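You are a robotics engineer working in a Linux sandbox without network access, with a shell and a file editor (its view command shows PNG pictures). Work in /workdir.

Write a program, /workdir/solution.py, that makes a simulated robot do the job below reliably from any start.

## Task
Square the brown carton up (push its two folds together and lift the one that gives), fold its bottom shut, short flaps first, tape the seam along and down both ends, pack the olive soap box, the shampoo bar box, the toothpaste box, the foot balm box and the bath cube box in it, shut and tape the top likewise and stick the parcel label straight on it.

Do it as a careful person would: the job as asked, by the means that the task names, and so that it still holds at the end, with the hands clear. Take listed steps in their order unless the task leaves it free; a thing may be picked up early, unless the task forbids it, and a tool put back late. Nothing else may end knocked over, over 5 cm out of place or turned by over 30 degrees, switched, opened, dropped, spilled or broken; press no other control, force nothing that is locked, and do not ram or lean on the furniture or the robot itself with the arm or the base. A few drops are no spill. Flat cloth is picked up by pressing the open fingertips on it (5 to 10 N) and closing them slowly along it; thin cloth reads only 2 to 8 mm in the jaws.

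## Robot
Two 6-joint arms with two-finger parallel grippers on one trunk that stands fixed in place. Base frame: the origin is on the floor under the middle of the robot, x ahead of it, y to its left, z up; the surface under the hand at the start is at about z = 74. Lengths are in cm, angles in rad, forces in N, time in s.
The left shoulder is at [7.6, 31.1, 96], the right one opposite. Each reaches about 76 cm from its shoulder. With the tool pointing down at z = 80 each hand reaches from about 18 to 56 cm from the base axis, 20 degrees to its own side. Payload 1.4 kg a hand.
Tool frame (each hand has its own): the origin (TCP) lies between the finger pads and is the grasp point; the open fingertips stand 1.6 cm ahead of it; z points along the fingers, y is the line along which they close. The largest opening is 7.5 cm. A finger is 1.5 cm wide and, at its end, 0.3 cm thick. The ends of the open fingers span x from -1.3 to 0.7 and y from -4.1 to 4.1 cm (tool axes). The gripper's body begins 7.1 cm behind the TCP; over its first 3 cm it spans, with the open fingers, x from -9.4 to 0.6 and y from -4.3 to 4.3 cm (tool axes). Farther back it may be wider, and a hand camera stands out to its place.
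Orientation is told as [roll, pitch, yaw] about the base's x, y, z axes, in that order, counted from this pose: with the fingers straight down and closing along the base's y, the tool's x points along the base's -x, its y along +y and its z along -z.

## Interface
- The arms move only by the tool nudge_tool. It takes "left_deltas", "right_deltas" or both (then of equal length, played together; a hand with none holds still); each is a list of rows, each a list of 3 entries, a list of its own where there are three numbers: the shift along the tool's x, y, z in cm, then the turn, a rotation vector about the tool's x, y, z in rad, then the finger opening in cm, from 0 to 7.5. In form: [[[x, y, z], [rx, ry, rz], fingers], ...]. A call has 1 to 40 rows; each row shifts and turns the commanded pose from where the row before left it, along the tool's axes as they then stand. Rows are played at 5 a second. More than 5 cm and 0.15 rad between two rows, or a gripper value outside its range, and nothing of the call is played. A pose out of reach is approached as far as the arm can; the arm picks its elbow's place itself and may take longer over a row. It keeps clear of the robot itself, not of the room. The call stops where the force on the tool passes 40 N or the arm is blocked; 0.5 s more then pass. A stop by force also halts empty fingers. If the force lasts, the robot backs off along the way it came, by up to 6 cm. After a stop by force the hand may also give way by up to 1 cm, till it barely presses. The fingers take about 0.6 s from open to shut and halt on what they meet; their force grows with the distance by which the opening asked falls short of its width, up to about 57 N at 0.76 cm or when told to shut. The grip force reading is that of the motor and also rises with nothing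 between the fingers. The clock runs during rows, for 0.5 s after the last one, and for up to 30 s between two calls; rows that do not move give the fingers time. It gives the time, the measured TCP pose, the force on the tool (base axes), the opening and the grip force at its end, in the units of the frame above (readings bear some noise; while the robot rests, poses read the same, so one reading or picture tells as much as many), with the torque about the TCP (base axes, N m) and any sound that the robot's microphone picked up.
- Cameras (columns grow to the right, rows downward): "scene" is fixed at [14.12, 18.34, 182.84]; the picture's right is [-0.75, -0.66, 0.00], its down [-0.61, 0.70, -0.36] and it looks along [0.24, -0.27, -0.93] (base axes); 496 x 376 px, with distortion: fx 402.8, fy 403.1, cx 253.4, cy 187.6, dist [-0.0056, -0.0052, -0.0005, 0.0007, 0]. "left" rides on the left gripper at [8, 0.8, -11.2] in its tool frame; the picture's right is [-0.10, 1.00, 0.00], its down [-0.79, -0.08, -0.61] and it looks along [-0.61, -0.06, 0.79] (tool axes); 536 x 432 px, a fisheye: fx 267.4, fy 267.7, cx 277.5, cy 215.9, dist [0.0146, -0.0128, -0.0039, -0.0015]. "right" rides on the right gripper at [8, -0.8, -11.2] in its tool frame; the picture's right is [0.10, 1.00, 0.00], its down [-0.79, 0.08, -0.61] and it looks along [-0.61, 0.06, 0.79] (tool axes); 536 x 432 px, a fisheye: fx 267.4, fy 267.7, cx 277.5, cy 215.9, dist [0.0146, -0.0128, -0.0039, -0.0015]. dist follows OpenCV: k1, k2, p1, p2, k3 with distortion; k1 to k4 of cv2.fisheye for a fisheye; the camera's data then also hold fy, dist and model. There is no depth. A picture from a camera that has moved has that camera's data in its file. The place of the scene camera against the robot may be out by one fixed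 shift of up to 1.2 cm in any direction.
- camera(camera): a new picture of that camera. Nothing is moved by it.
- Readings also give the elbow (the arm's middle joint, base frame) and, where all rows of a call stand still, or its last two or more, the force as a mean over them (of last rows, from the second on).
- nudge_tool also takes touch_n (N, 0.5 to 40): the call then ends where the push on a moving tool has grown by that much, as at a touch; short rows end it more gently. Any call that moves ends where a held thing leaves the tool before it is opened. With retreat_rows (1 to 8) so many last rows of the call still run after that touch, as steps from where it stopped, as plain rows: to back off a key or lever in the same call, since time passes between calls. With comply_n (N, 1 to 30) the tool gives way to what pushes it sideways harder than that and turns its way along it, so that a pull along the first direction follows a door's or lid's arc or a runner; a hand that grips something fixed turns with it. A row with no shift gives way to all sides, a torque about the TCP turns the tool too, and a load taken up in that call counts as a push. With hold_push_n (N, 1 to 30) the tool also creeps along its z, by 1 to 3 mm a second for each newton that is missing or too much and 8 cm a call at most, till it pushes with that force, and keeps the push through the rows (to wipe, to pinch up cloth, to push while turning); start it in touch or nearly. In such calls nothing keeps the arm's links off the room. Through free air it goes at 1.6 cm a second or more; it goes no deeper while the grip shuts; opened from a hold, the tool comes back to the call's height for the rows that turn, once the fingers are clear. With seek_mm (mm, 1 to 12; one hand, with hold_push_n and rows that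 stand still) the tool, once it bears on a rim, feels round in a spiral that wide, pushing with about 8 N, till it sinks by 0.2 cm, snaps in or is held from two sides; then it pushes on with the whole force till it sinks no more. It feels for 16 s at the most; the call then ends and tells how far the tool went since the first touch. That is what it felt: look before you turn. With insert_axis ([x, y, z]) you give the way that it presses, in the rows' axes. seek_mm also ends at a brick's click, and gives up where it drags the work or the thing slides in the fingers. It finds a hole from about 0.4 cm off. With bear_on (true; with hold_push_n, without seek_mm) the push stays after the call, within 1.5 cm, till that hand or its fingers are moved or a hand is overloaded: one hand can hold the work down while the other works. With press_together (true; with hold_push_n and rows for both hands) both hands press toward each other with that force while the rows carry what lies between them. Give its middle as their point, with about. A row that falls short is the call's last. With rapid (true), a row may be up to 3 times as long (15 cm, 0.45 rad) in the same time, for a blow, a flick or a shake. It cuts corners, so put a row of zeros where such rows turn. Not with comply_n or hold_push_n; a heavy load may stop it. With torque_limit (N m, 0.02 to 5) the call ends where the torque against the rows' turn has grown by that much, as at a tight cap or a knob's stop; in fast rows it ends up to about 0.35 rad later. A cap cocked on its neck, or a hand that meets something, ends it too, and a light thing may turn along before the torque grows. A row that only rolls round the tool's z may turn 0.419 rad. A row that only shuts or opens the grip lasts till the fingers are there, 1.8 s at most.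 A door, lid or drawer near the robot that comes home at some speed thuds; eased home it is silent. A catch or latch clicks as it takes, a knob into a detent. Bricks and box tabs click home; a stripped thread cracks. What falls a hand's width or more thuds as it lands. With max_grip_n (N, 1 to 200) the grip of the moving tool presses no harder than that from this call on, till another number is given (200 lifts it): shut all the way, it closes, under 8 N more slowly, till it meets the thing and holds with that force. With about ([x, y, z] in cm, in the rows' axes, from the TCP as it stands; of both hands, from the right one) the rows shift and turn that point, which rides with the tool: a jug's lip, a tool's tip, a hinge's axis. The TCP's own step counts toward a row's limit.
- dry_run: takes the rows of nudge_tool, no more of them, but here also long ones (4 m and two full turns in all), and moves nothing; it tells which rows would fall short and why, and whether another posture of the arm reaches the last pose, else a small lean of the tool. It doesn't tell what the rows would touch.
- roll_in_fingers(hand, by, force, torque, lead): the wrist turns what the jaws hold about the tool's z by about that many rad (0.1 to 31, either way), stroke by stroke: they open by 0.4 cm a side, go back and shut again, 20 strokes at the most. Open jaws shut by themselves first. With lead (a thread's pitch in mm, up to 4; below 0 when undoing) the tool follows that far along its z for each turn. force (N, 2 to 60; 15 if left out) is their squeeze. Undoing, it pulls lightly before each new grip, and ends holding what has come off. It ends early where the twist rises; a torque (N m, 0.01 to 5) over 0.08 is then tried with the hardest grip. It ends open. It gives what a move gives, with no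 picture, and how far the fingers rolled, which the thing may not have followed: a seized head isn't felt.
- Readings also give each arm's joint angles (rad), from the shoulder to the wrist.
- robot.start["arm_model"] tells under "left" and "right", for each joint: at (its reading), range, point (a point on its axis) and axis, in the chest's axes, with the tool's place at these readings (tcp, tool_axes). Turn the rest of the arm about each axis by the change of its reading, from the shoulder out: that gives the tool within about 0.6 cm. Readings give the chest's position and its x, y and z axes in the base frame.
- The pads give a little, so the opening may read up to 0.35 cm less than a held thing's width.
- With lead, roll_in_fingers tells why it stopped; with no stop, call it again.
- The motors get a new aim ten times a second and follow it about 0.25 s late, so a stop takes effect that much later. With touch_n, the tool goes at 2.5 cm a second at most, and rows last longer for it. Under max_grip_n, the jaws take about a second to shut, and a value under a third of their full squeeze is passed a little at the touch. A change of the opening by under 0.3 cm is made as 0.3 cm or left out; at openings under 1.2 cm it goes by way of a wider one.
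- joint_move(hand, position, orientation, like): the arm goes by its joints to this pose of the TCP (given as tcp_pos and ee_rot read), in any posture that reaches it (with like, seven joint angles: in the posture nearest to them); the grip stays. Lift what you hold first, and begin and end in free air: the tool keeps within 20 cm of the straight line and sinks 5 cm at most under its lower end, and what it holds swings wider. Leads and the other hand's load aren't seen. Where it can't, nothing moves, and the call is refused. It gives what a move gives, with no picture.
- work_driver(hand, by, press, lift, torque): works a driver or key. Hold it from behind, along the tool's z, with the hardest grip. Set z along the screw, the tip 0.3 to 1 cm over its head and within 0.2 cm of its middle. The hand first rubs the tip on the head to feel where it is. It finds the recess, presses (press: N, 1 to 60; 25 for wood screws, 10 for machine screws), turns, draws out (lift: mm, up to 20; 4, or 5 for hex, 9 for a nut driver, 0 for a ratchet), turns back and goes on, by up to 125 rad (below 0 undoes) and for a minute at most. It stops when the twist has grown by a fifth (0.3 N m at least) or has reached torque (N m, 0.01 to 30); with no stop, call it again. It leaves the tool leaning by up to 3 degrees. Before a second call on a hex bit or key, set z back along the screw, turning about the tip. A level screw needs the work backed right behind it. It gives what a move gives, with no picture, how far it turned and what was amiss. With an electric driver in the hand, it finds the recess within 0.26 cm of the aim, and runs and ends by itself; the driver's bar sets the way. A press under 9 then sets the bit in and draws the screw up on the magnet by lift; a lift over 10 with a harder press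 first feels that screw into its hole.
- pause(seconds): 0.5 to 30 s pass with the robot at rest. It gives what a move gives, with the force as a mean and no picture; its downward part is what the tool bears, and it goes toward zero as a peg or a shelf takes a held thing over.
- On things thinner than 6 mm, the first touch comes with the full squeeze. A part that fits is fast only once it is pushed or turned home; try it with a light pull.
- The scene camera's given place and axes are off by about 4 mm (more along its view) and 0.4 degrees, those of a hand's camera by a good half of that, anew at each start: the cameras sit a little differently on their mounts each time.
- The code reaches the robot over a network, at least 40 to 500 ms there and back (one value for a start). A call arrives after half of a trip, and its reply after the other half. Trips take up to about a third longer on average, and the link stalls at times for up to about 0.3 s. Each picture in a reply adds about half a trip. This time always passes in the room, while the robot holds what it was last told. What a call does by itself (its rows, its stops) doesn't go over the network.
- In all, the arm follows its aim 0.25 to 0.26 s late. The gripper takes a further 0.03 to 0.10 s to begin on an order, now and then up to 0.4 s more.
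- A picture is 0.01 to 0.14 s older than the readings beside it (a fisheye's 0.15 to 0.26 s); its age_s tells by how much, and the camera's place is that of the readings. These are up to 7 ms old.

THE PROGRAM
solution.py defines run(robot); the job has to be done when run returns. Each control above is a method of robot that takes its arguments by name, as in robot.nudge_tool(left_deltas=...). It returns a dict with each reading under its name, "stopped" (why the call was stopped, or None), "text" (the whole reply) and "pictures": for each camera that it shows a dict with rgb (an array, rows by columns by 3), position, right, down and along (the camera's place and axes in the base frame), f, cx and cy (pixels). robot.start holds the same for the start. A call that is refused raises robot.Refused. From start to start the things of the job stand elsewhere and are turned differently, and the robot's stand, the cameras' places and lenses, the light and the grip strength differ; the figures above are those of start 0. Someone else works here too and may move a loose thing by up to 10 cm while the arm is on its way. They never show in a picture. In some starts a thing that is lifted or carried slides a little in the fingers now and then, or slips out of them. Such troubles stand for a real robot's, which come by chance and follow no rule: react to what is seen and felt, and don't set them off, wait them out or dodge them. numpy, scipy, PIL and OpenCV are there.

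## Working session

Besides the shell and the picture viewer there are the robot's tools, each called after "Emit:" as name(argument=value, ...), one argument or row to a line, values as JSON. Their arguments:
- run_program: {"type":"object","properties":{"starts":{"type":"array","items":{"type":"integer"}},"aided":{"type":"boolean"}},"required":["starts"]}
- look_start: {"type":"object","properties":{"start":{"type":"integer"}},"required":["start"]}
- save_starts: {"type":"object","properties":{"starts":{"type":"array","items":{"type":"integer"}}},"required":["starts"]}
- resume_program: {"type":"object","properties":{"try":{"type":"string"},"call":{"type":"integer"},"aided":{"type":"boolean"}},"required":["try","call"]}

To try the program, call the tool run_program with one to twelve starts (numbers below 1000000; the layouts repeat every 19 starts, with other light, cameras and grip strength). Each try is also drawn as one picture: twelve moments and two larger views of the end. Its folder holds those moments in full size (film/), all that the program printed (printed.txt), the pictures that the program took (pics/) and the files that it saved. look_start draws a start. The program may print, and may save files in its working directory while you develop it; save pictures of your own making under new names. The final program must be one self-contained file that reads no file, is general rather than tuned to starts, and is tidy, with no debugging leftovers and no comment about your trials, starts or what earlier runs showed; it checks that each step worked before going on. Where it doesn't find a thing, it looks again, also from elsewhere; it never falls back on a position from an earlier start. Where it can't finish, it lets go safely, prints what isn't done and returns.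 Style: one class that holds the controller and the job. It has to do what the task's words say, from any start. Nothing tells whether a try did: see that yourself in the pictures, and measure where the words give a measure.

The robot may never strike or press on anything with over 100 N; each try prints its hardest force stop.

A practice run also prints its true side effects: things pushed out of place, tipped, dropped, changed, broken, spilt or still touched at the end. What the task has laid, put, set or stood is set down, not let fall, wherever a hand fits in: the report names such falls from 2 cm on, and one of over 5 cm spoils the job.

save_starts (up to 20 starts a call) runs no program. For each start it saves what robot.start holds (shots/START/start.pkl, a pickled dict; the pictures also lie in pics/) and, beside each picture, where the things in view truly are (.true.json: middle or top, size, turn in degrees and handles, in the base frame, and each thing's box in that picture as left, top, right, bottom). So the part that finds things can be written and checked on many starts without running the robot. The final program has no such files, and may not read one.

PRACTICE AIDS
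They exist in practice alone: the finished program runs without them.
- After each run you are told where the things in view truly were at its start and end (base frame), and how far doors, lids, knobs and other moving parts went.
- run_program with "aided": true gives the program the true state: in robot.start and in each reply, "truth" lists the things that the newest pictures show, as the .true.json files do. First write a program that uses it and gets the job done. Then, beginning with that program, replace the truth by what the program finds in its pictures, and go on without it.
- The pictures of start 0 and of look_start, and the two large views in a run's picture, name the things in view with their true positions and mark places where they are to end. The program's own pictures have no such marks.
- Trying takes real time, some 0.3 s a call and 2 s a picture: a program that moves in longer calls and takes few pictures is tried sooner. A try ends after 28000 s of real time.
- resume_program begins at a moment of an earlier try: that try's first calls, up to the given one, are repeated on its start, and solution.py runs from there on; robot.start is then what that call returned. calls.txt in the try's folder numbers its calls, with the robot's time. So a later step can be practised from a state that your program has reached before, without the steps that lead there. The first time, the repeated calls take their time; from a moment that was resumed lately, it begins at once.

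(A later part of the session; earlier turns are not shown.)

Emit:
run_program(
  starts=[309,311,317,318,307,302,321,322,323,324,325,326],
  aided=true,
)

```text
start 309: the program ran to its end; ended at 1415 s after 569 calls; force stops 0; side effects: none; picture: runs/089_start309/film.png
truly, at the start (base frame, cm): brown carton middle [44.0, -12.0, 74.2], turned -90.0 degrees; olive soap box middle [44.8, 6.3, 75.5], turned -65.0 degrees; brown carton inside top [39.5, -12.0, 82.3], turned -90.0 degrees; shampoo bar box middle [37.7, 28.2, 75.5], turned -122.0 degrees; toothpaste box middle [54.5, 16.3, 75.5], turned 179.0 degrees; foot balm box middle [66.4, 9.1, 75.8], turned 12.0 degrees; bath cube box middle [59.9, 25.6, 75.6], turned 12.0 degrees; parcel label middle [72.4, -41.0, 81.5], turned -62.0 degrees; brown carton left bottom flap middle [35.3, -8.5, 74.8], turned to 0.0 degrees (shut 90.0, open 0.0); brown carton front bottom flap middle [34.9, -12.0, 74.2], turned to 0.0 degrees (shut 90.0, open 0.0); brown carton back bottom flap middle [34.9, -28.0, 75.1], turned to 0.0 degrees (shut 90.0, open 0.0); brown carton left wall middle [44.0, -8.5, 74.8], turned to 2.0 degrees (shut 90.0, open 0.0); brown carton right bottom flap middle [35.2, -31.5, 74.5], turned to -0.0 degrees (shut 90.0, open 0.0); brown carton back wall middle [44.0, -28.0, 75.1], turned to 178.0 degrees (shut 90.0, open 0.0); brown carton right wall middle [44.0, -31.5, 74.5], turned to 2.0 degrees (shut 90.0, open 0.0); brown carton left top flap middle [52.7, -8.5, 74.8], turned to 0.0 degrees (shut 90.0, open 0.0)
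truly, at the end (base frame, cm): brown carton middle [44.8, -1.1, 79.2], turned -33.0 degrees; parcel label middle [42.2, -4.6, 84.5], turned 57.0 degrees
truly, parts that move: brown carton left bottom flap turns from 90 (shut) to 0 (open) degrees: 0 at the start, 0 to 162 on the way, 89.9 at the end; brown carton front bottom flap turns from 90 (shut) to 0 (open) degrees: 0 at the start, -4.3 to 90.6 on the way, 90 at the end; brown carton back bottom flap turns from 90 (shut) to 0 (open) degrees: 0 at the start, -5.5 to 90.6 on the way, 90 at the end; brown carton left wall turns from 90 (shut) to 0 (open) degrees: 2 at the start, 2 to 135 on the way, 91.5 at the end; brown carton right bottom flap turns from 90 (shut) to 0 (open) degrees: -0 at the start, -0 to 160.8 on the way, 89.7 at the end; brown carton back wall turns from 90 (shut) to 0 (open) degrees: 178 at the start, 45 to 178 on the way, 88.5 at the end; brown carton right wall turns from 90 (shut) to 0 (open) degrees: 2 at the start, 2 to 135 on the way, 91.5 at the end; brown carton left top flap turns from 90 (shut) to 0 (open) degrees: 0 at the start, -1.5 to 161.5 on the way, 98.2 at the end
done

start 311: the program ran to its end; ended at 694 s after 292 calls; force stops 0; side effects: none; picture: runs/089_start311/film.png
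truly, at the start (base frame, cm): brown carton middle [34.0, -2.0, 74.2], turned -90.0 degrees; olive soap box middle [21.1, 14.8, 75.5], turned 146.0 degrees; brown carton inside top [29.5, -2.0, 82.3], turned -90.0 degrees; shampoo bar box middle [34.6, 37.7, 75.5], turned 32.0 degrees; toothpaste box middle [46.9, 18.1, 75.5], turned 171.0 degrees; foot balm box middle [52.9, 4.9, 75.8], turned 54.0 degrees; bath cube box middle [50.2, 37.0, 75.6], turned -20.0 degrees; parcel label middle [56.0, -30.0, 81.5], turned -90.0 degrees; brown carton back wall middle [34.0, -18.0, 75.1], turned to 178.0 degrees (shut 90.0, open 0.0); brown carton left wall middle [34.0, 1.5, 74.8], turned to 2.0 degrees (shut 90.0, open 0.0); brown carton back bottom flap middle [24.9, -18.0, 75.1], turned to 0.0 degrees (shut 90.0, open 0.0); brown carton front bottom flap middle [24.9, -2.0, 74.2], turned to 0.0 degrees (shut 90.0, open 0.0); brown carton left bottom flap middle [25.3, 1.5, 74.8], turned to 0.0 degrees (shut 90.0, open 0.0); brown carton back top flap middle [43.1, -18.0, 75.1], turned to 0.0 degrees (shut 90.0, open 0.0); brown carton front top flap middle [43.1, -2.0, 74.2], turned to 0.0 degrees (shut 90.0, open 0.0); brown carton left top flap middle [42.7, 1.5, 74.8], turned to 0.0 degrees (shut 90.0, open 0.0)
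truly, at the end (base frame, cm): olive soap box middle [32.8, 49.2, 75.5], turned -143.0 degrees; shampoo bar box middle [34.6, 37.7, 75.5], turned 32.0 degrees; toothpaste box middle [49.8, 25.1, 75.5], turned 173.0 degrees; foot balm box middle [47.0, 48.7, 75.8], turned 111.0 degrees; bath cube box middle [50.2, 37.0, 75.6], turned -20.0 degrees; parcel label middle [56.0, -30.0, 81.5], turned -90.0 degrees; brown carton back top flap middle [54.2, 1.8, 90.5], turned to 1.0 degrees (shut 90.0, open 0.0); brown carton back wall middle [45.9, -2.1, 90.5], turned to 90.6 degrees (shut 90.0, open 0.0); brown carton left top flap middle [48.8, 12.3, 82.4], turned to -0.4 degrees (shut 90.0, open 0.0); brown carton back bottom flap middle [41.4, -4.3, 86.5], turned to 90.7 degrees (shut 90.0, open 0.0); brown carton left wall middle [40.9, 8.5, 82.4], turned to 89.4 degrees (shut 90.0, open 0.0); brown carton left bottom flap middle [38.7, 3.0, 82.3], turned to 95.6 degrees (shut 90.0, open 0.0); brown carton front bottom flap middle [41.3, -4.1, 78.2], turned to 90.6 degrees (shut 90.0, open 0.0); leaflet middle [75.4, 2.0, 87.3], turned -90.0 degrees; blue tape gun middle [36.1, -46.8, 76.9], turned 15.0 degrees; label feeder middle [58.6, -30.0, 77.7], turned -90.0 degrees
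truly, parts that move: brown carton back wall turns from 90 (shut) to 0 (open) degrees: 178 at the start, 47.8 to 178 on the way, 90.6 at the end; brown carton left wall turns from 90 (shut) to 0 (open) degrees: 2 at the start, 2 to 132.2 on the way, 89.4 at the end; brown carton back bottom flap turns from 90 (shut) to 0 (open) degrees: 0 at the start, -6.5 to 90.8 on the way, 90.7 at the end; brown carton front bottom flap turns from 90 (shut) to 0 (open) degrees: 0 at the start, -3.6 to 90.7 on the way, 90.6 at the end; brown carton left bottom flap turns from 90 (shut) to 0 (open) degrees: 0 at the start, -0.2 to 159.5 on the way, 95.6 at the end; brown carton back top flap turns from 90 (shut) to 0 (open) degrees: 0 at the start, -1 to 1.5 on the way, 1 at the end; brown carton front top flap turns from 90 (shut) to 0 (open) degrees: 0 at the start, 0 to 4.1 on the way, 1.2 at the end; brown carton left top flap turns from 90 (shut) to 0 (open) degrees: 0 at the start, -0.4 to 0 on the way, -0.4 at the end
trouble turn 249 a move fell short: right hand out of reach, approached as far as the arm can: row 13 (row 13: the arm would meet the robot's body; short by 1.1 cm and 0.0 rad)
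trouble turn 262 the carton's flap is not in the fingers
trouble turn 272 the carton's flap is not in the fingers
trouble turn 282 the carton's flap is not in the fingers
trouble turn 292 the carton's flap is not in the fingers
gave up turn

start 317: the program ran to its end; ended at 1195 s after 452 calls; force stops 0; side effects: none; picture: runs/089_start317/film.png
truly, at the start (base frame, cm): brown carton middle [44.2, -6.5, 74.2], turned -82.0 degrees; olive soap box middle [48.7, 33.0, 75.5], turned -101.0 degrees; brown carton inside top [39.8, -7.1, 82.3], turned -82.0 degrees; shampoo bar box middle [38.2, 35.6, 75.5], turned -175.0 degrees; toothpaste box middle [44.3, 16.3, 75.5], turned 161.0 degrees; foot balm box middle [66.6, -17.0, 75.8], turned 125.0 degrees; bath cube box middle [66.2, 1.9, 75.6], turned -72.0 degrees; parcel label middle [68.5, -32.9, 81.5], turned -111.0 degrees; brown carton right bottom flap middle [38.5, -27.0, 74.5], turned to -0.0 degrees (shut 90.0, open 0.0); brown carton left bottom flap middle [35.1, -4.3, 74.8], turned to 0.0 degrees (shut 90.0, open 0.0); brown carton back bottom flap middle [37.6, -23.6, 75.1], turned to 0.0 degrees (shut 90.0, open 0.0); brown carton left wall middle [43.7, -3.0, 74.8], turned to 2.0 degrees (shut 90.0, open 0.0); brown carton front bottom flap middle [35.2, -7.8, 74.2], turned to 0.0 degrees (shut 90.0, open 0.0); blue tape gun middle [54.1, -52.8, 76.9], turned 7.0 degrees; brown carton back wall middle [46.6, -22.3, 75.1], turned to 178.0 degrees (shut 90.0, open 0.0); brown carton left top flap middle [52.4, -1.7, 74.8], turned to 0.0 degrees (shut 90.0, open 0.0)
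truly, at the end (base frame, cm): brown carton middle [46.9, 6.0, 79.2], turned -42.0 degrees; olive soap box middle [52.6, 37.6, 75.5], turned -169.0 degrees; brown carton inside top [41.4, -0.1, 74.8], turned -42.0 degrees; shampoo bar box middle [49.6, -0.8, 76.6], turned 143.0 degrees; toothpaste box middle [46.4, 21.6, 75.5], turned 167.0 degrees; foot balm box middle [45.0, -6.2, 76.9], turned 138.0 degrees; bath cube box middle [45.5, 49.1, 75.6], turned 26.0 degrees; parcel label middle [68.5, -32.9, 81.5], turned -111.0 degrees
truly, parts that move: brown carton right bottom flap turns from 90 (shut) to 0 (open) degrees: -0 at the start, -0 to 162.7 on the way, 94 at the end; brown carton left bottom flap turns from 90 (shut) to 0 (open) degrees: 0 at the start, -1.4 to 162.9 on the way, 97.3 at the end; brown carton back bottom flap turns from 90 (shut) to 0 (open) degrees: 0 at the start, -6.7 to 90.9 on the way, 90.5 at the end; brown carton left wall turns from 90 (shut) to 0 (open) degrees: 2 at the start, 2 to 135 on the way, 89.1 at the end; brown carton front bottom flap turns from 90 (shut) to 0 (open) degrees: 0 at the start, -5.2 to 90.9 on the way, 90.6 at the end; brown carton back wall turns from 90 (shut) to 0 (open) degrees: 178 at the start, 45 to 178 on the way, 90.9 at the end; brown carton left top flap turns from 90 (shut) to 0 (open) degrees: 0 at the start, -0.5 to 0 on the way, -0.4 at the end; brown carton front top flap turns from 90 (shut) to 0 (open) degrees: 0 at the start, -0.5 to 2.8 on the way, 1.1 at the end
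trouble room 77 an arm met something on its way
trouble room 106 the foot balm box has slipped out of the fingers
trouble open 142 an arm met something on its way
trouble p1 303 the shampoo bar box is not in the fingers
trouble p1 319 the shampoo bar box is not in the fingers
trouble p3 388 there is no way to pack the olive soap box
trouble p3 404 the olive soap box is not in the fingers
trouble p3 420 the olive soap box is not in the fingers
trouble p3 436 the olive soap box is not in the fingers
trouble p3 452 the olive soap box is not in the fingers
gave up p3

start 318: the program ran to its end; ended at 1225 s after 562 calls; force stops 0; side effects: none; picture: runs/089_start318/film.png
truly, at the start (base frame, cm): brown carton middle [28.6, -7.9, 74.2], turned -62.0 degrees; olive soap box middle [51.8, 2.5, 75.5], turned 100.0 degrees; brown carton inside top [24.6, -10.0, 82.3], turned -62.0 degrees; shampoo bar box middle [23.8, 9.3, 75.5], turned 96.0 degrees; toothpaste box middle [31.4, 21.0, 75.5], turned 179.0 degrees; foot balm box middle [55.9, -17.0, 75.8], turned 84.0 degrees; bath cube box middle [48.5, 13.4, 75.6], turned -47.0 degrees; parcel label middle [62.7, -35.2, 81.5], turned -93.0 degrees; brown carton back bottom flap middle [27.9, -26.3, 75.1], turned to 0.0 degrees (shut 90.0, open 0.0); brown carton back wall middle [36.0, -22.1, 75.1], turned to 178.0 degrees (shut 90.0, open 0.0); brown carton front bottom flap middle [20.5, -12.2, 74.2], turned to 0.0 degrees (shut 90.0, open 0.0); brown carton left bottom flap middle [19.2, -8.9, 74.8], turned to 0.0 degrees (shut 90.0, open 0.0); brown carton left wall middle [26.9, -4.8, 74.8], turned to 2.0 degrees (shut 90.0, open 0.0); brown carton back top flap middle [44.1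, -17.8, 75.1], turned to 0.0 degrees (shut 90.0, open 0.0); brown carton front top flap middle [36.7, -3.7, 74.2], turned to 0.0 degrees (shut 90.0, open 0.0); brown carton left top flap middle [34.7, -0.8, 74.8], turned to 0.0 degrees (shut 90.0, open 0.0)
truly, at the end (base frame, cm): brown carton middle [43.7, -0.1, 79.2], turned -35.0 degrees; parcel label middle [41.7, -4.6, 84.5], turned -124.0 degrees; blue tape gun middle [41.3, -47.5, 76.9], turned -1.0 degrees
truly, parts that move: brown carton back bottom flap turns from 90 (shut) to 0 (open) degrees: 0 at the start, -4.1 to 90.7 on the way, 90 at the end; brown carton back wall turns from 90 (shut) to 0 (open) degrees: 178 at the start, 45.7 to 178 on the way, 90.9 at the end; brown carton front bottom flap turns from 90 (shut) to 0 (open) degrees: 0 at the start, -8.2 to 90.8 on the way, 90 at the end; brown carton left bottom flap turns from 90 (shut) to 0 (open) degrees: 0 at the start, -0.5 to 160.1 on the way, 90 at the end; brown carton left wall turns from 90 (shut) to 0 (open) degrees: 2 at the start, 2 to 134.3 on the way, 89.1 at the end; brown carton back top flap turns from 90 (shut) to 0 (open) degrees: 0 at the start, -7.3 to 90.3 on the way, 90.2 at the end; brown carton front top flap turns from 90 (shut) to 0 (open) degrees: 0 at the start, -0.7 to 90.7 on the way, 90.3 at the end; brown carton left top flap turns from 90 (shut) to 0 (open) degrees: 0 at the start, -1.4 to 161.8 on the way, 98.3 at the end
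done

start 307: the program ran to its end; ended at 1288 s after 516 calls; force stops 0; side effects: none; picture: runs/089_start307/film.png
truly, at the start (base frame, cm): brown carton middle [28.8, -5.6, 74.2], turned -66.0 degrees; olive soap box middle [28.3, 23.9, 75.5], turned -98.0 degrees; brown carton inside top [24.8, -7.4, 82.3], turned -66.0 degrees; shampoo bar box middle [32.6, 46.3, 75.5], turned -104.0 degrees; toothpaste box middle [53.8, 0.1, 75.5], turned 0.0 degrees; foot balm box middle [49.9, 40.3, 75.8], turned 21.0 degrees; bath cube box middle [48.4, 17.4, 75.6], turned -114.0 degrees; parcel label middle [59.5, -30.9, 81.5], turned -114.0 degrees; blue tape gun middle [36.2, -48.5, 76.9], turned 22.0 degrees; brown carton left top flap middle [35.4, 1.1, 74.8], turned to 0.0 degrees (shut 90.0, open 0.0); brown carton right bottom flap middle [28.8, -27.0, 74.5], turned to -0.0 degrees (shut 90.0, open 0.0); brown carton front top flap middle [37.2, -1.9, 74.2], turned to 0.0 degrees (shut 90.0, open 0.0); brown carton left wall middle [27.4, -2.4, 74.8], turned to 2.0 degrees (shut 90.0, open 0.0); brown carton right wall middle [36.8, -23.5, 74.5], turned to 2.0 degrees (shut 90.0, open 0.0); brown carton back bottom flap middle [27.0, -23.9, 75.1], turned to 0.0 degrees (shut 90.0, open 0.0); brown carton back wall middle [35.3, -20.2, 75.1], turned to 178.0 degrees (shut 90.0, open 0.0)
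truly, at the end (base frame, cm): brown carton middle [44.6, -0.2, 79.2], turned -34.0 degrees; parcel label middle [41.6, -4.7, 84.5], turned -124.0 degrees; blue tape gun middle [35.4, -48.9, 76.9], turned 22.0 degrees
truly, parts that move: brown carton left top flap turns from 90 (shut) to 0 (open) degrees: 0 at the start, -0.5 to 162.1 on the way, 98.5 at the end; brown carton right bottom flap turns from 90 (shut) to 0 (open) degrees: -0 at the start, -0.2 to 161.6 on the way, 89.7 at the end; brown carton front top flap turns from 90 (shut) to 0 (open) degrees: 0 at the start, -0.2 to 90.8 on the way, 90.3 at the end; brown carton left wall turns from 90 (shut) to 0 (open) degrees: 2 at the start, 2 to 134.2 on the way, 89.7 at the end; brown carton right wall turns from 90 (shut) to 0 (open) degrees: 2 at the start, 2 to 134.2 on the way, 89.7 at the end; brown carton back bottom flap turns from 90 (shut) to 0 (open) degrees: 0 at the start, -4.4 to 90.8 on the way, 90 at the end; brown carton back wall turns from 90 (shut) to 0 (open) degrees: 178 at the start, 45.8 to 178 on the way, 90.3 at the end; brown carton left bottom flap turns from 90 (shut) to 0 (open) degrees: 0 at the start, -0.4 to 160.5 on the way, 90 at the end
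done

start 302: the program ran to its end; ended at 1939 s after 818 calls; force stops 0; side effects: none; picture: runs/089_start302/film.png
truly, at the start (base frame, cm): brown carton middle [44.0, -7.0, 74.2], turned -90.0 degrees; olive soap box middle [37.2, 25.6, 75.5], turned -82.0 degrees; brown carton inside top [39.5, -7.0, 82.3], turned -90.0 degrees; shampoo bar box middle [47.0, 14.9, 75.5], turned 52.0 degrees; toothpaste box middle [51.0, 26.6, 75.5], turned 82.0 degrees; foot balm box middle [61.7, 2.4, 75.8], turned -160.0 degrees; bath cube box middle [64.6, 19.1, 75.6], turned -110.0 degrees; parcel label middle [66.0, -35.0, 81.5], turned -90.0 degrees; blue tape gun middle [46.9, -48.6, 76.9], turned 10.0 degrees; brown carton right bottom flap middle [35.3, -26.5, 74.5], turned to -0.0 degrees (shut 90.0, open 0.0); brown carton right wall middle [44.0, -26.5, 74.5], turned to 2.0 degrees (shut 90.0, open 0.0); brown carton back bottom flap middle [34.9, -23.0, 75.1], turned to 0.0 degrees (shut 90.0, open 0.0); brown carton back wall middle [44.0, -23.0, 75.1], turned to 178.0 degrees (shut 90.0, open 0.0); brown carton back top flap middle [53.1, -23.0, 75.1], turned to 0.0 degrees (shut 90.0, open 0.0); label feeder middle [68.6, -35.0, 77.7], turned -90.0 degrees
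truly, at the end (base frame, cm): brown carton middle [46.7, -6.7, 79.2], turned -55.0 degrees; parcel label middle [43.9, -10.1, 84.5], turned -145.0 degrees
truly, parts that move: brown carton right bottom flap turns from 90 (shut) to 0 (open) degrees: -0 at the start, -0 to 163.1 on the way, 89.7 at the end; brown carton right wall turns from 90 (shut) to 0 (open) degrees: 2 at the start, 2 to 133.4 on the way, 89.2 at the end; brown carton back bottom flap turns from 90 (shut) to 0 (open) degrees: 0 at the start, -6.3 to 90.9 on the way, 90 at the end; brown carton back wall turns from 90 (shut) to 0 (open) degrees: 178 at the start, 46.6 to 178 on the way, 90.8 at the end; brown carton back top flap turns from 90 (shut) to 0 (open) degrees: 0 at the start, -6.3 to 90.3 on the way, 90.2 at the end; brown carton left bottom flap turns from 90 (shut) to 0 (open) degrees: 0 at the start, -0.5 to 162.2 on the way, 89.7 at the end; brown carton front bottom flap turns from 90 (shut) to 0 (open) degrees: 0 at the start, -1.2 to 90.9 on the way, 90 at the end; brown carton left wall turns from 90 (shut) to 0 (open) degrees: 2 at the start, 2 to 133.4 on the way, 89.2 at the end
trouble p2 337 the foot balm box has been moved
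trouble p4 399 the bath cube box has slipped out of the fingers
trouble tape2 579 the tape does not lie along the seam and down both ends
trouble tape2 660 a move fell short: right hand out of reach, approached as far as the arm can: row 2 (row 2: the arm would meet the other arm; short by 0.5 cm and 0.07 rad)
trouble tape2 751 a move fell short: right hand out of reach, approached as far as the arm can: row 2 (row 2: the arm would meet the other arm; short by 1.0 cm and 0.0 rad)
done

start 321: the program ran to its end; ended at 1375 s after 547 calls; force stops 0; side effects: none; picture: runs/089_start321/film.png
truly, at the start (base frame, cm): brown carton middle [44.0, -7.0, 74.2], turned -90.0 degrees; olive soap box middle [37.2, 25.6, 75.5], turned -82.0 degrees; brown carton inside top [39.5, -7.0, 82.3], turned -90.0 degrees; shampoo bar box middle [47.0, 14.9, 75.5], turned 52.0 degrees; toothpaste box middle [51.0, 26.6, 75.5], turned 82.0 degrees; foot balm box middle [61.7, 2.4, 75.8], turned -160.0 degrees; bath cube box middle [64.6, 19.1, 75.6], turned -110.0 degrees; parcel label middle [66.0, -35.0, 81.5], turned -90.0 degrees; brown carton back bottom flap middle [34.9, -23.0, 75.1], turned to 0.0 degrees (shut 90.0, open 0.0); brown carton back wall middle [44.0, -23.0, 75.1], turned to 178.0 degrees (shut 90.0, open 0.0); brown carton front bottom flap middle [34.9, -7.0, 74.2], turned to 0.0 degrees (shut 90.0, open 0.0); brown carton left bottom flap middle [35.3, -3.5, 74.8], turned to 0.0 degrees (shut 90.0, open 0.0); brown carton left wall middle [44.0, -3.5, 74.8], turned to 2.0 degrees (shut 90.0, open 0.0); brown carton back top flap middle [53.1, -23.0, 75.1], turned to 0.0 degrees (shut 90.0, open 0.0); brown carton front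 top flap middle [53.1, -7.0, 74.2], turned to 0.0 degrees (shut 90.0, open 0.0); brown carton left top flap middle [52.7, -3.5, 74.8], turned to 0.0 degrees (shut 90.0, open 0.0)
truly, at the end (base frame, cm): brown carton middle [43.4, -0.9, 79.2], turned -34.0 degrees; parcel label middle [41.3, -5.2, 84.5], turned -124.0 degrees
truly, parts that move: brown carton back bottom flap turns from 90 (shut) to 0 (open) degrees: 0 at the start, -6.4 to 90.8 on the way, 90 at the end; brown carton back wall turns from 90 (shut) to 0 (open) degrees: 178 at the start, 46.2 to 178 on the way, 90.9 at the end; brown carton front bottom flap turns from 90 (shut) to 0 (open) degrees: 0 at the start, -4.2 to 90.8 on the way, 90 at the end; brown carton left bottom flap turns from 90 (shut) to 0 (open) degrees: 0 at the start, 0 to 161.1 on the way, 89.9 at the end; brown carton left wall turns from 90 (shut) to 0 (open) degrees: 2 at the start, 2 to 133.8 on the way, 89.1 at the end; brown carton back top flap turns from 90 (shut) to 0 (open) degrees: 0 at the start, -6.1 to 90.3 on the way, 90.2 at the end; brown carton front top flap turns from 90 (shut) to 0 (open) degrees: 0 at the start, -0.7 to 90.6 on the way, 90.3 at the end; brown carton left top flap turns from 90 (shut) to 0 (open) degrees: 0 at the start, -1.5 to 159.3 on the way, 96.8 at the end
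done

start 322: the program ran to its end; ended at 214 s after 101 calls; force stops 0; side effects: none; picture: runs/089_start322/film.png
truly, at the start (base frame, cm): brown carton middle [29.0, -17.0, 74.2], turned -90.0 degrees; olive soap box middle [19.8, 8.0, 75.5], turned 22.0 degrees; brown carton inside top [24.5, -17.0, 82.3], turned -90.0 degrees; shampoo bar box middle [48.9, 11.4, 75.5], turned -55.0 degrees; toothpaste box middle [22.4, 17.0, 75.5], turned 14.0 degrees; foot balm box middle [52.3, -9.2, 75.8], turned -37.0 degrees; bath cube box middle [38.0, 0.4, 75.6], turned 54.0 degrees; parcel label middle [51.0, -45.0, 81.5], turned -90.0 degrees; brown carton back wall middle [29.0, -33.0, 75.1], turned to 178.0 degrees (shut 90.0, open 0.0); brown carton back top flap middle [38.1, -33.0, 75.1], turned to 0.0 degrees (shut 90.0, open 0.0); brown carton front top flap middle [38.1, -17.0, 74.2], turned to 0.0 degrees (shut 90.0, open 0.0); brown carton back bottom flap middle [19.9, -33.0, 75.1], turned to 0.0 degrees (shut 90.0, open 0.0); brown carton left wall middle [29.0, -13.5, 74.8], turned to 2.0 degrees (shut 90.0, open 0.0); brown carton left top flap middle [37.7, -13.5, 74.8], turned to 0.0 degrees (shut 90.0, open 0.0); brown carton front bottom flap middle [19.9, -17.0, 74.2], turned to 0.0 degrees (shut 90.0, open 0.0); brown carton left bottom flap middle [20.3, -13.5, 74.8], turned to 0.0 degrees (shut 90.0, open 0.0)
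truly, at the end (base frame, cm): brown carton middle [29.0, -17.0, 74.2], turned -90.0 degrees; olive soap box middle [56.1, 34.0, 75.5], turned 125.0 degrees; brown carton inside top [24.5, -17.0, 82.3], turned -90.0 degrees; shampoo bar box middle [47.1, 36.7, 75.5], turned -21.0 degrees; toothpaste box middle [41.6, 31.0, 75.5], turned 2.0 degrees; foot balm box middle [61.8, 36.3, 75.8], turned 35.0 degrees; bath cube box middle [38.0, 0.4, 75.6], turned 54.0 degrees; parcel label middle [51.0, -45.0, 81.5], turned -90.0 degrees; blue tape gun middle [31.9, -58.6, 76.9], turned 10.0 degrees; brown carton right bottom flap middle [20.2, -36.5, 74.5], turned to -0.0 degrees (shut 90.0, open 0.0); brown carton back bottom flap middle [19.9, -33.0, 75.1], turned to 0.0 degrees (shut 90.0, open 0.0); brown carton back wall middle [29.0, -33.0, 75.1], turned to 178.0 degrees (shut 90.0, open 0.0)
truly, parts that move: brown carton back wall turns from 90 (shut) to 0 (open) degrees: 178 at the start, 178 to 178 on the way, 178 at the end; brown carton back top flap turns from 90 (shut) to 0 (open) degrees: 0 at the start, 0 to 0 on the way, 0 at the end; brown carton front top flap turns from 90 (shut) to 0 (open) degrees: 0 at the start, 0 to 0 on the way, 0 at the end; brown carton back bottom flap turns from 90 (shut) to 0 (open) degrees: 0 at the start, 0 to 0 on the way, 0 at the end; brown carton left wall turns from 90 (shut) to 0 (open) degrees: 2 at the start, 2 to 2 on the way, 2 at the end; brown carton left top flap turns from 90 (shut) to 0 (open) degrees: 0 at the start, 0 to 0 on the way, 0 at the end; brown carton front bottom flap turns from 90 (shut) to 0 (open) degrees: 0 at the start, 0 to 0 on the way, 0 at the end; brown carton left bottom flap turns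 from 90 (shut) to 0 (open) degrees: 0 at the start, 0 to 0 on the way, 0 at the end
trouble room 89 there is no way to slide the flat carton
trouble room 92 there is no way to slide the flat carton
trouble room 95 there is no way to slide the flat carton
trouble room 98 there is no way to slide the flat carton
trouble room 101 there is no way to slide the flat carton
gave up room

start 323: the program ran to its end; ended at 699 s after 289 calls; force stops 0; side effects: none; picture: runs/089_start323/film.png
truly, at the start (base frame, cm): brown carton middle [43.1, -16.4, 74.2], turned -109.0 degrees; olive soap box middle [33.4, 25.3, 75.5], turned 24.0 degrees; brown carton inside top [38.8, -14.9, 82.3], turned -109.0 degrees; shampoo bar box middle [60.9, 8.6, 75.5], turned 154.0 degrees; toothpaste box middle [61.5, 20.3, 75.5], turned -130.0 degrees; foot balm box middle [49.1, 17.6, 75.8], turned 49.0 degrees; bath cube box middle [47.0, 30.0, 75.6], turned -52.0 degrees; parcel label middle [63.9, -34.3, 81.5], turned -98.0 degrees; brown carton left bottom flap middle [35.9, -10.2, 74.8], turned to 0.0 degrees (shut 90.0, open 0.0); brown carton front bottom flap middle [34.4, -13.4, 74.2], turned to 0.0 degrees (shut 90.0, open 0.0); brown carton left wall middle [44.2, -13.0, 74.8], turned to 2.0 degrees (shut 90.0, open 0.0); brown carton back bottom flap middle [29.3, -28.6, 75.1], turned to 0.0 degrees (shut 90.0, open 0.0); brown carton back wall middle [37.9, -31.5, 75.1], turned to 178.0 degrees (shut 90.0, open 0.0); brown carton right bottom flap middle [28.5, -32.0, 74.5], turned to -0.0 degrees (shut 90.0, open 0.0); brown carton left top flap middle [52.5, -15.9, 74.8], turned to 0.0 degrees (shut 90.0, open 0.0); brown carton front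 top flap middle [51.7, -19.3, 74.2], turned to 0.0 degrees (shut 90.0, open 0.0)
truly, at the end (base frame, cm): brown carton middle [41.0, -5.2, 74.2], turned -35.0 degrees; olive soap box middle [33.4, 25.3, 75.5], turned 24.0 degrees; brown carton inside top [38.4, -8.8, 82.3], turned -35.0 degrees; shampoo bar box middle [34.8, 39.5, 75.5], turned -161.0 degrees; toothpaste box middle [61.9, 36.4, 75.5], turned -174.0 degrees; foot balm box middle [46.3, 42.3, 75.8], turned 104.0 degrees; bath cube box middle [47.0, 30.0, 75.6], turned -52.0 degrees; parcel label middle [63.9, -34.3, 81.5], turned -98.0 degrees; brown carton back wall middle [41.5, -5.6, 90.5], turned to 92.4 degrees (shut 90.0, open 0.0); brown carton back bottom flap middle [38.6, -9.7, 86.5], turned to 90.4 degrees (shut 90.0, open 0.0); brown carton back top flap middle [46.8, 1.9, 90.5], turned to 0.7 degrees (shut 90.0, open 0.0); brown carton left bottom flap middle [32.6, -4.3, 82.2], turned to 97.0 degrees (shut 90.0, open 0.0); brown carton left wall middle [31.7, 1.4, 82.4], turned to 87.6 degrees (shut 90.0, open 0.0); brown carton front bottom flap middle [38.0, -9.3, 78.2], turned to 90.4 degrees (shut 90.0, open 0.0); brown carton right wall middle [50.7, -12.2, 82.4], turned to 87.6 degrees (shut 90.0, open 0.0); brown carton left top flap middle [36.7, 8.6, 82.4], turned to -0.6 degrees (shut 90.0, open 0.0)
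truly, parts that move: brown carton left bottom flap turns from 90 (shut) to 0 (open) degrees: 0 at the start, -0.1 to 160.7 on the way, 97 at the end; brown carton front bottom flap turns from 90 (shut) to 0 (open) degrees: 0 at the start, -4.7 to 90.5 on the way, 90.4 at the end; brown carton left wall turns from 90 (shut) to 0 (open) degrees: 2 at the start, 2 to 133.7 on the way, 87.6 at the end; brown carton back bottom flap turns from 90 (shut) to 0 (open) degrees: 0 at the start, -4.8 to 90.5 on the way, 90.4 at the end; brown carton back wall turns from 90 (shut) to 0 (open) degrees: 178 at the start, 46.3 to 178 on the way, 92.4 at the end; brown carton right bottom flap turns from 90 (shut) to 0 (open) degrees: -0 at the start, -0 to 161.6 on the way, 97 at the end; brown carton left top flap turns from 90 (shut) to 0 (open) degrees: 0 at the start, -0.7 to 0 on the way, -0.6 at the end; brown carton front top flap turns from 90 (shut) to 0 (open) degrees: 0 at the start, 0 to 1.7 on the way, 1.3 at the end
trouble turn 246 a move fell short: right hand out of reach, approached as far as the arm can: row 14 (row 14: the arm would meet the robot's body; short by 1.2 cm and 0.0 rad)
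trouble turn 259 the carton's flap is not in the fingers
trouble turn 269 the carton's flap is not in the fingers
trouble turn 279 the carton's flap is not in the fingers
trouble turn 289 the carton's flap is not in the fingers
gave up turn

start 324: the program ran to its end; ended at 1358 s after 557 calls; force stops 0; side effects: none; picture: runs/089_start324/film.png
truly, at the start (base frame, cm): brown carton middle [27.8, -8.3, 74.2], turned -92.0 degrees; olive soap box middle [52.7, 16.8, 75.5], turned -159.0 degrees; brown carton inside top [23.3, -8.2, 82.3], turned -92.0 degrees; shampoo bar box middle [22.2, 17.4, 75.5], turned -127.0 degrees; toothpaste box middle [42.9, 14.0, 75.5], turned 101.0 degrees; foot balm box middle [53.2, -6.2, 75.8], turned -11.0 degrees; bath cube box middle [49.7, 33.6, 75.6], turned -122.0 degrees; parcel label middle [58.7, -36.7, 81.5], turned -84.0 degrees; brown carton back top flap middle [36.5, -24.6, 75.1], turned to 0.0 degrees (shut 90.0, open 0.0); brown carton back wall middle [27.4, -24.3, 75.1], turned to 178.0 degrees (shut 90.0, open 0.0); brown carton front top flap middle [36.9, -8.6, 74.2], turned to 0.0 degrees (shut 90.0, open 0.0); brown carton left top flap middle [36.6, -5.1, 74.8], turned to 0.0 degrees (shut 90.0, open 0.0); brown carton left wall middle [27.9, -4.8, 74.8], turned to 2.0 degrees (shut 90.0, open 0.0); brown carton back bottom flap middle [18.2, -24.1, 75.1], turned to 0.0 degrees (shut 90.0, open 0.0); brown carton front bottom flap middle [18.7, -8.1, 74.2], turned to 0.0 degrees (shut 90.0, open 0.0); brown carton left bottom flap middle [19.1, -4.6, 74.8], turned to 0.0 degrees (shut 90.0, open 0.0)
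truly, at the end (base frame, cm): brown carton middle [44.6, 0.0, 79.2], turned -34.0 degrees; parcel label middle [42.3, -4.2, 84.5], turned -123.0 degrees; blue tape gun middle [35.1, -44.4, 76.9], turned 21.0 degrees
truly, parts that move: brown carton back top flap turns from 90 (shut) to 0 (open) degrees: 0 at the start, -7.8 to 90.3 on the way, 90.2 at the end; brown carton back wall turns from 90 (shut) to 0 (open) degrees: 178 at the start, 45.9 to 178 on the way, 91.4 at the end; brown carton front top flap turns from 90 (shut) to 0 (open) degrees: 0 at the start, -0.5 to 90.6 on the way, 90.3 at the end; brown carton left top flap turns from 90 (shut) to 0 (open) degrees: 0 at the start, -1.5 to 162.4 on the way, 98.8 at the end; brown carton left wall turns from 90 (shut) to 0 (open) degrees: 2 at the start, 2 to 134.1 on the way, 88.6 at the end; brown carton back bottom flap turns from 90 (shut) to 0 (open) degrees: 0 at the start, -6.7 to 90.6 on the way, 90 at the end; brown carton front bottom flap turns from 90 (shut) to 0 (open) degrees: 0 at the start, -4.3 to 90.6 on the way, 90 at the end; brown carton left bottom flap turns from 90 (shut) to 0 (open) degrees: 0 at the start, -0.3 to 162.5 on the way, 89.9 at the end
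done

start 325: the program ran to its end; ended at 1260 s after 540 calls; force stops 0; side effects: none; picture: runs/089_start325/film.png
truly, at the start (base frame, cm): brown carton middle [44.0, 3.0, 74.2], turned -90.0 degrees; olive soap box middle [35.2, 26.6, 75.5], turned -101.0 degrees; brown carton inside top [39.5, 3.0, 82.3], turned -90.0 degrees; shampoo bar box middle [44.3, 42.5, 75.5], turned -156.0 degrees; toothpaste box middle [50.1, 30.3, 75.5], turned -177.0 degrees; foot balm box middle [47.8, 18.9, 75.8], turned -34.0 degrees; bath cube box middle [61.0, 40.5, 75.6], turned 54.0 degrees; parcel label middle [66.0, -25.0, 81.5], turned -90.0 degrees; blue tape gun middle [46.9, -38.6, 76.9], turned 10.0 degrees; brown carton right bottom flap middle [35.3, -16.5, 74.5], turned to -0.0 degrees (shut 90.0, open 0.0); brown carton back bottom flap middle [34.9, -13.0, 75.1], turned to 0.0 degrees (shut 90.0, open 0.0); brown carton back wall middle [44.0, -13.0, 75.1], turned to 178.0 degrees (shut 90.0, open 0.0); brown carton back top flap middle [53.1, -13.0, 75.1], turned to 0.0 degrees (shut 90.0, open 0.0)
truly, at the end (base frame, cm): brown carton middle [44.0, 1.3, 79.2], turned -33.0 degrees; parcel label middle [41.0, -3.3, 84.5], turned -124.0 degrees
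truly, parts that move: brown carton right bottom flap turns from 90 (shut) to 0 (open) degrees: -0 at the start, -0.2 to 162.3 on the way, 89.7 at the end; brown carton back bottom flap turns from 90 (shut) to 0 (open) degrees: 0 at the start, -6.1 to 90.6 on the way, 90 at the end; brown carton back wall turns from 90 (shut) to 0 (open) degrees: 178 at the start, 46.4 to 178 on the way, 91.8 at the end; brown carton back top flap turns from 90 (shut) to 0 (open) degrees: 0 at the start, -6.1 to 90.3 on the way, 90.2 at the end; brown carton left bottom flap turns from 90 (shut) to 0 (open) degrees: 0 at the start, 0 to 161.7 on the way, 89.7 at the end; brown carton front bottom flap turns from 90 (shut) to 0 (open) degrees: 0 at the start, -3.9 to 90.6 on the way, 90 at the end; brown carton left wall turns from 90 (shut) to 0 (open) degrees: 2 at the start, 2 to 133.6 on the way, 88.2 at the end; brown carton left top flap turns from 90 (shut) to 0 (open) degrees: 0 at the start, -0.6 to 162.1 on the way, 98.5 at the end
done

start 326: the program ran to its end; ended at 1202 s after 516 calls; force stops 0; side effects: none; picture: runs/089_start326/film.png
truly, at the start (base frame, cm): brown carton middle [28.8, -5.6, 74.2], turned -66.0 degrees; olive soap box middle [28.3, 23.9, 75.5], turned -98.0 degrees; brown carton inside top [24.8, -7.4, 82.3], turned -66.0 degrees; shampoo bar box middle [32.6, 46.3, 75.5], turned -104.0 degrees; toothpaste box middle [53.8, 0.1, 75.5], turned 0.0 degrees; foot balm box middle [49.9, 40.3, 75.8], turned 21.0 degrees; bath cube box middle [48.4, 17.4, 75.6], turned -114.0 degrees; parcel label middle [59.5, -30.9, 81.5], turned -114.0 degrees; brown carton left wall middle [27.4, -2.4, 74.8], turned to 2.0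 degrees (shut 90.0, open 0.0); brown carton back wall middle [35.3, -20.2, 75.1], turned to 178.0 degrees (shut 90.0, open 0.0); brown carton front top flap middle [37.2, -1.9, 74.2], turned to 0.0 degrees (shut 90.0, open 0.0); brown carton left top flap middle [35.4, 1.1, 74.8], turned to 0.0 degrees (shut 90.0, open 0.0); brown carton front bottom flap middle [20.5, -9.3, 74.2], turned to 0.0 degrees (shut 90.0, open 0.0); brown carton left bottom flap middle [19.4, -6.0, 74.8], turned to 0.0 degrees (shut 90.0, open 0.0); brown carton back top flap middle [43.7, -16.5, 75.1], turned to 0.0 degrees (shut 90.0, open 0.0); brown carton back bottom flap middle [27.0, -23.9, 75.1], turned to 0.0 degrees (shut 90.0, open 0.0)
truly, at the end (base frame, cm): brown carton middle [44.9, 0.3, 79.2], turned -34.0 degrees; parcel label middle [42.0, -4.0, 84.5], turned -125.0 degrees; blue tape gun middle [35.8, -49.0, 76.9], turned 22.0 degrees
truly, parts that move: brown carton left wall turns from 90 (shut) to 0 (open) degrees: 2 at the start, 2 to 132.9 on the way, 90 at the end; brown carton back wall turns from 90 (shut) to 0 (open) degrees: 178 at the start, 47.1 to 178 on the way, 90 at the end; brown carton front top flap turns from 90 (shut) to 0 (open) degrees: 0 at the start, 0 to 90.8 on the way, 90.3 at the end; brown carton left top flap turns from 90 (shut) to 0 (open) degrees: 0 at the start, -0.7 to 161.7 on the way, 98.3 at the end; brown carton front bottom flap turns from 90 (shut) to 0 (open) degrees: 0 at the start, -4.2 to 90.8 on the way, 90 at the end; brown carton left bottom flap turns from 90 (shut) to 0 (open) degrees: 0 at the start, 0 to 160.1 on the way, 90 at the end; brown carton back top flap turns from 90 (shut) to 0 (open) degrees: 0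 at the start, -6.9 to 90.3 on the way, 90.2 at the end; brown carton back bottom flap turns from 90 (shut) to 0 (open) degrees: 0 at the start, -4.4 to 90.8 on the way, 90 at the end
done
```

```bash
cd /workdir; awk '/^== tape1/,0' runs/089_start323/log.txt | cut -c1-230 | head -40; echo; awk '/^== tape1/,0' runs/089_start311/log.txt | cut -c1-230 | head -24
```

```text
== tape1 call 238 t=573
   cpu 61
   choose stop the carton's foot [(-0.42, 'right', (60, 50, 0))]
   pair tip the carton -0.3 {'left': (0, 40, 15), 'right': (90, 50, 0)} ['(0.25 5.35)', '(0.52 2.95)']
      still (1.00 0.25)
  T241 slid wall=88 bbf=90 ftf=1 lbf=98 rbf=98 ([37.7, -10.9, 87.1], -34.0, 90) 
       r: e=(-0.2 -0.1 0.4) f=(2.0 4.1 -3.3) g=0.0 
  T242 tilted wall=88 bbf=90 fbf=90 ftf=1 lbf=97 rbf=98 ([35.5, -13.9, 86.3], -36.0, 70) 
       l: e=(0.4 -0.0 -0.3) f=(0.4 -0.4 0.4) g=0.0 r: e=(-0.2 -0.1 0.3) f=(1.8 3.9 -3.3) g=0.0 
  T245 over wall=88 bbf=90 fbf=90 lbf=97 rbf=98 ([31.4, -19.5, 80.5], -36.0, 30) 
       l: e=(0.3 -0.1 -0.2) f=(0.5 -0.9 0.3) g=0.0 r: e=(0.0 -0.1 0.1) f=(1.0 1.5 -0.7) g=0.0 
!! TROUBLE turn 246 a move fell short: right hand out of reach, approached as far as the arm can: row 14 (row 14: the arm would meet the robot's body; short by 1.2 cm and 0.0 rad) | None | play < play < move < tip_over
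Trouble: a move fell short: right hand out of reach, approached as far as the arm can: row 14 (row 14: the arm would meet the robot's body; short by 1.2 cm and 0.0 rad).
      top -1 (1.00 0.00)
      top 0 (0.84 0.00)
      top 1 (1.00 0.00)
      top 0 (1.00 0.00)
   SEE[253] (35.0 -14.7 83.6) yaw -31 sh 90 fl (12 35 3 16) agree 0.95 sup 0.82 (0.81 1.13 0.90 1.10) | err (2.4 4.2) yaw 0.4 sh -0.0  [33.9, -16.6, 74.2] | exp (4.8 7.1) -3 0
   find[253s] gun 0.00/0.98/(-0.0) (48 -55 19) at (48.2 -54.8 19.3)
   find[253s] olive s 0.00/0.80/(-0.0) (33 26 24) err (-0.3 0.4 0.4)
   find[253s] shampoo 0.00/0.88/(0.0) (35 40 109) err (-0.2 0.5 0.5)
   find[253s] toothpa 0.00/1.00/(0.0) (61 37 6) err (-0.4 0.4 -0.2)
   find[253s] foot ba 0.00/1.00/(-0.0) (46 43 105) err (-0.2 0.4 1.0)
   find[253s] bath cu 0.00/0.91/(-0.0) (47 30 128) err (-0.1 0.3 -0.1)
   choose stand the carton up [(-0.25, 'left', ((0, 30, 10, -1), -10.443818383031271, (40.0, 0.0)))]
      still (1.00 0.59)
  T259 gripped wall=88 bbf=90 btf=1 lbf=97 rbf=97 ([33.9, -16.6, 74.2], -31.0, 0) 
       l: e=(0.2 -0.1 -0.5) f=(0.2 0.5 1.0) g=0.0 
!! TROUBLE turn 259 the carton's flap is not in the fingers | None | stand_up < turn_over < attempt
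Trouble: the carton's flap is not in the fingers.
      top 0 (1.00 0.00)
      top -1 (1.00 0.00)
      top 0 (0.84 0.00)
      top 1 (1.00 0.00)
   SEE[263] (36.4 -10.5 86.9) yaw -31 sh 90 fl (-11 30 8 -5) agree 0.94 sup 0.70 (1.11 0.79 1.01 0.90) | err (3.9 8.3) yaw -0.0 sh -0.0  [33.9, -16.6, 74.2] | exp (2.4 2.4) 0 0
   find[263s] gun 0.00/0.97/(-0.0) (48 -55 19) at (48.2 -54.8 19.3)
   find[263s] olive s 0.00/0.80/(0.0) (33 26 24) err (-0.3 0.4 0.5)
   find[263s] shampoo 0.00/0.88/(0.0) (35 40 109) err (-0.2 0.5 0.4)
   find[263s] toothpa 0.00/1.00/(0.0) (62 37 6) err (-0.4 0.4 -0.2)
   find[263s] foot ba 0.00/1.00/(-0.0) (46 43 104) err (-0.3 0.4 0.1)

== tape1 call 241 t=568
   cpu 66
   choose stop the carton's foot [(-0.42, 'right', (60, 50, 0))]
   pair tip the carton -0.23 {'left': (210, 50, 15), 'right': (90, 50, 0)} ['(0.23 5.20)', '(0.51 2.95)']
      still (1.00 0.78)
  T244 slid wall=89 bbf=91 btf=1 ftf=1 lbf=97 rbf=98 rtf=1 ([37.8, -10.2, 87.1], -33.0, 90) 
       r: e=(-0.1 -0.0 0.1) f=(0.8 1.6 -1.1) g=0.0 
  T245 tilted wall=89 bbf=91 btf=1 fbf=91 ftf=1 lbf=97 rbf=98 ([35.5, -13.5, 86.3], -35.0, 69) 
       l: e=(-0.1 0.1 -0.3) f=(0.1 0.1 0.5) g=0.0 r: e=(-0.1 -0.0 0.1) f=(0.8 1.5 -1.1) g=0.0 
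  T248 over wall=89 bbf=91 btf=1 fbf=91 lbf=96 rbf=98 ([31.7, -19.0, 80.5], -34.0, 30) 
       l: e=(-0.2 0.1 -0.4) f=(0.2 0.8 0.8) g=0.0 r: e=(0.2 0.1 0.2) f=(-0.6 -0.9 0.6) g=0.0 
!! TROUBLE turn 249 a move fell short: right hand out of reach, approached as far as the arm can: row 13 (row 13: the arm would meet the robot's body; short by 1.1 cm and 0.0 rad) | None | play < play < move < tip_over
Trouble: a move fell short: right hand out of reach, approached as far as the arm can: row 13 (row 13: the arm would meet the robot's body; short by 1.1 cm and 0.0 rad).
      top -1 (0.78 0.00)
      top 0 (0.63 0.01)
      top 1 (0.97 0.00)
      top 0 (1.00 0.00)
   SEE[256] (35.0 -6.1 86.1) yaw -32 sh 90 fl (0 -19 0 0) agree 0.95 sup 0.81 (0.89 0.89 0.92 1.14) | err (2.4 12.0) yaw 0.2 sh -0.0  [34.0, -15.8, 74.2] | exp (4.1 -1.6) -0 0
   find[256s] gun 0.00/0.84/(-0.0) (35 -47 16) err (-0.8 -0.2 1.3)
   find[256s] olive s 0.00/0.96/(0.0) (32 49 -143) err (-0.5 -0.5 0.3)
   find[256s] shampoo 0.00/0.96/(0.0) (34 37 124) err (-0.5 -0.4 1.6)
   find[256s] toothpa 0.00/1.00/(0.0) (49 25 173) err (-0.7 -0.2 -0.1)
   find[256s] foot ba 0.00/0.98/(0.0) (46 48 114) err (-0.6 -0.3 2.6)
   find[256s] bath cu 0.00/0.97/(-0.0) (50 36 157) err (-0.6 -0.5 -3.0)
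```

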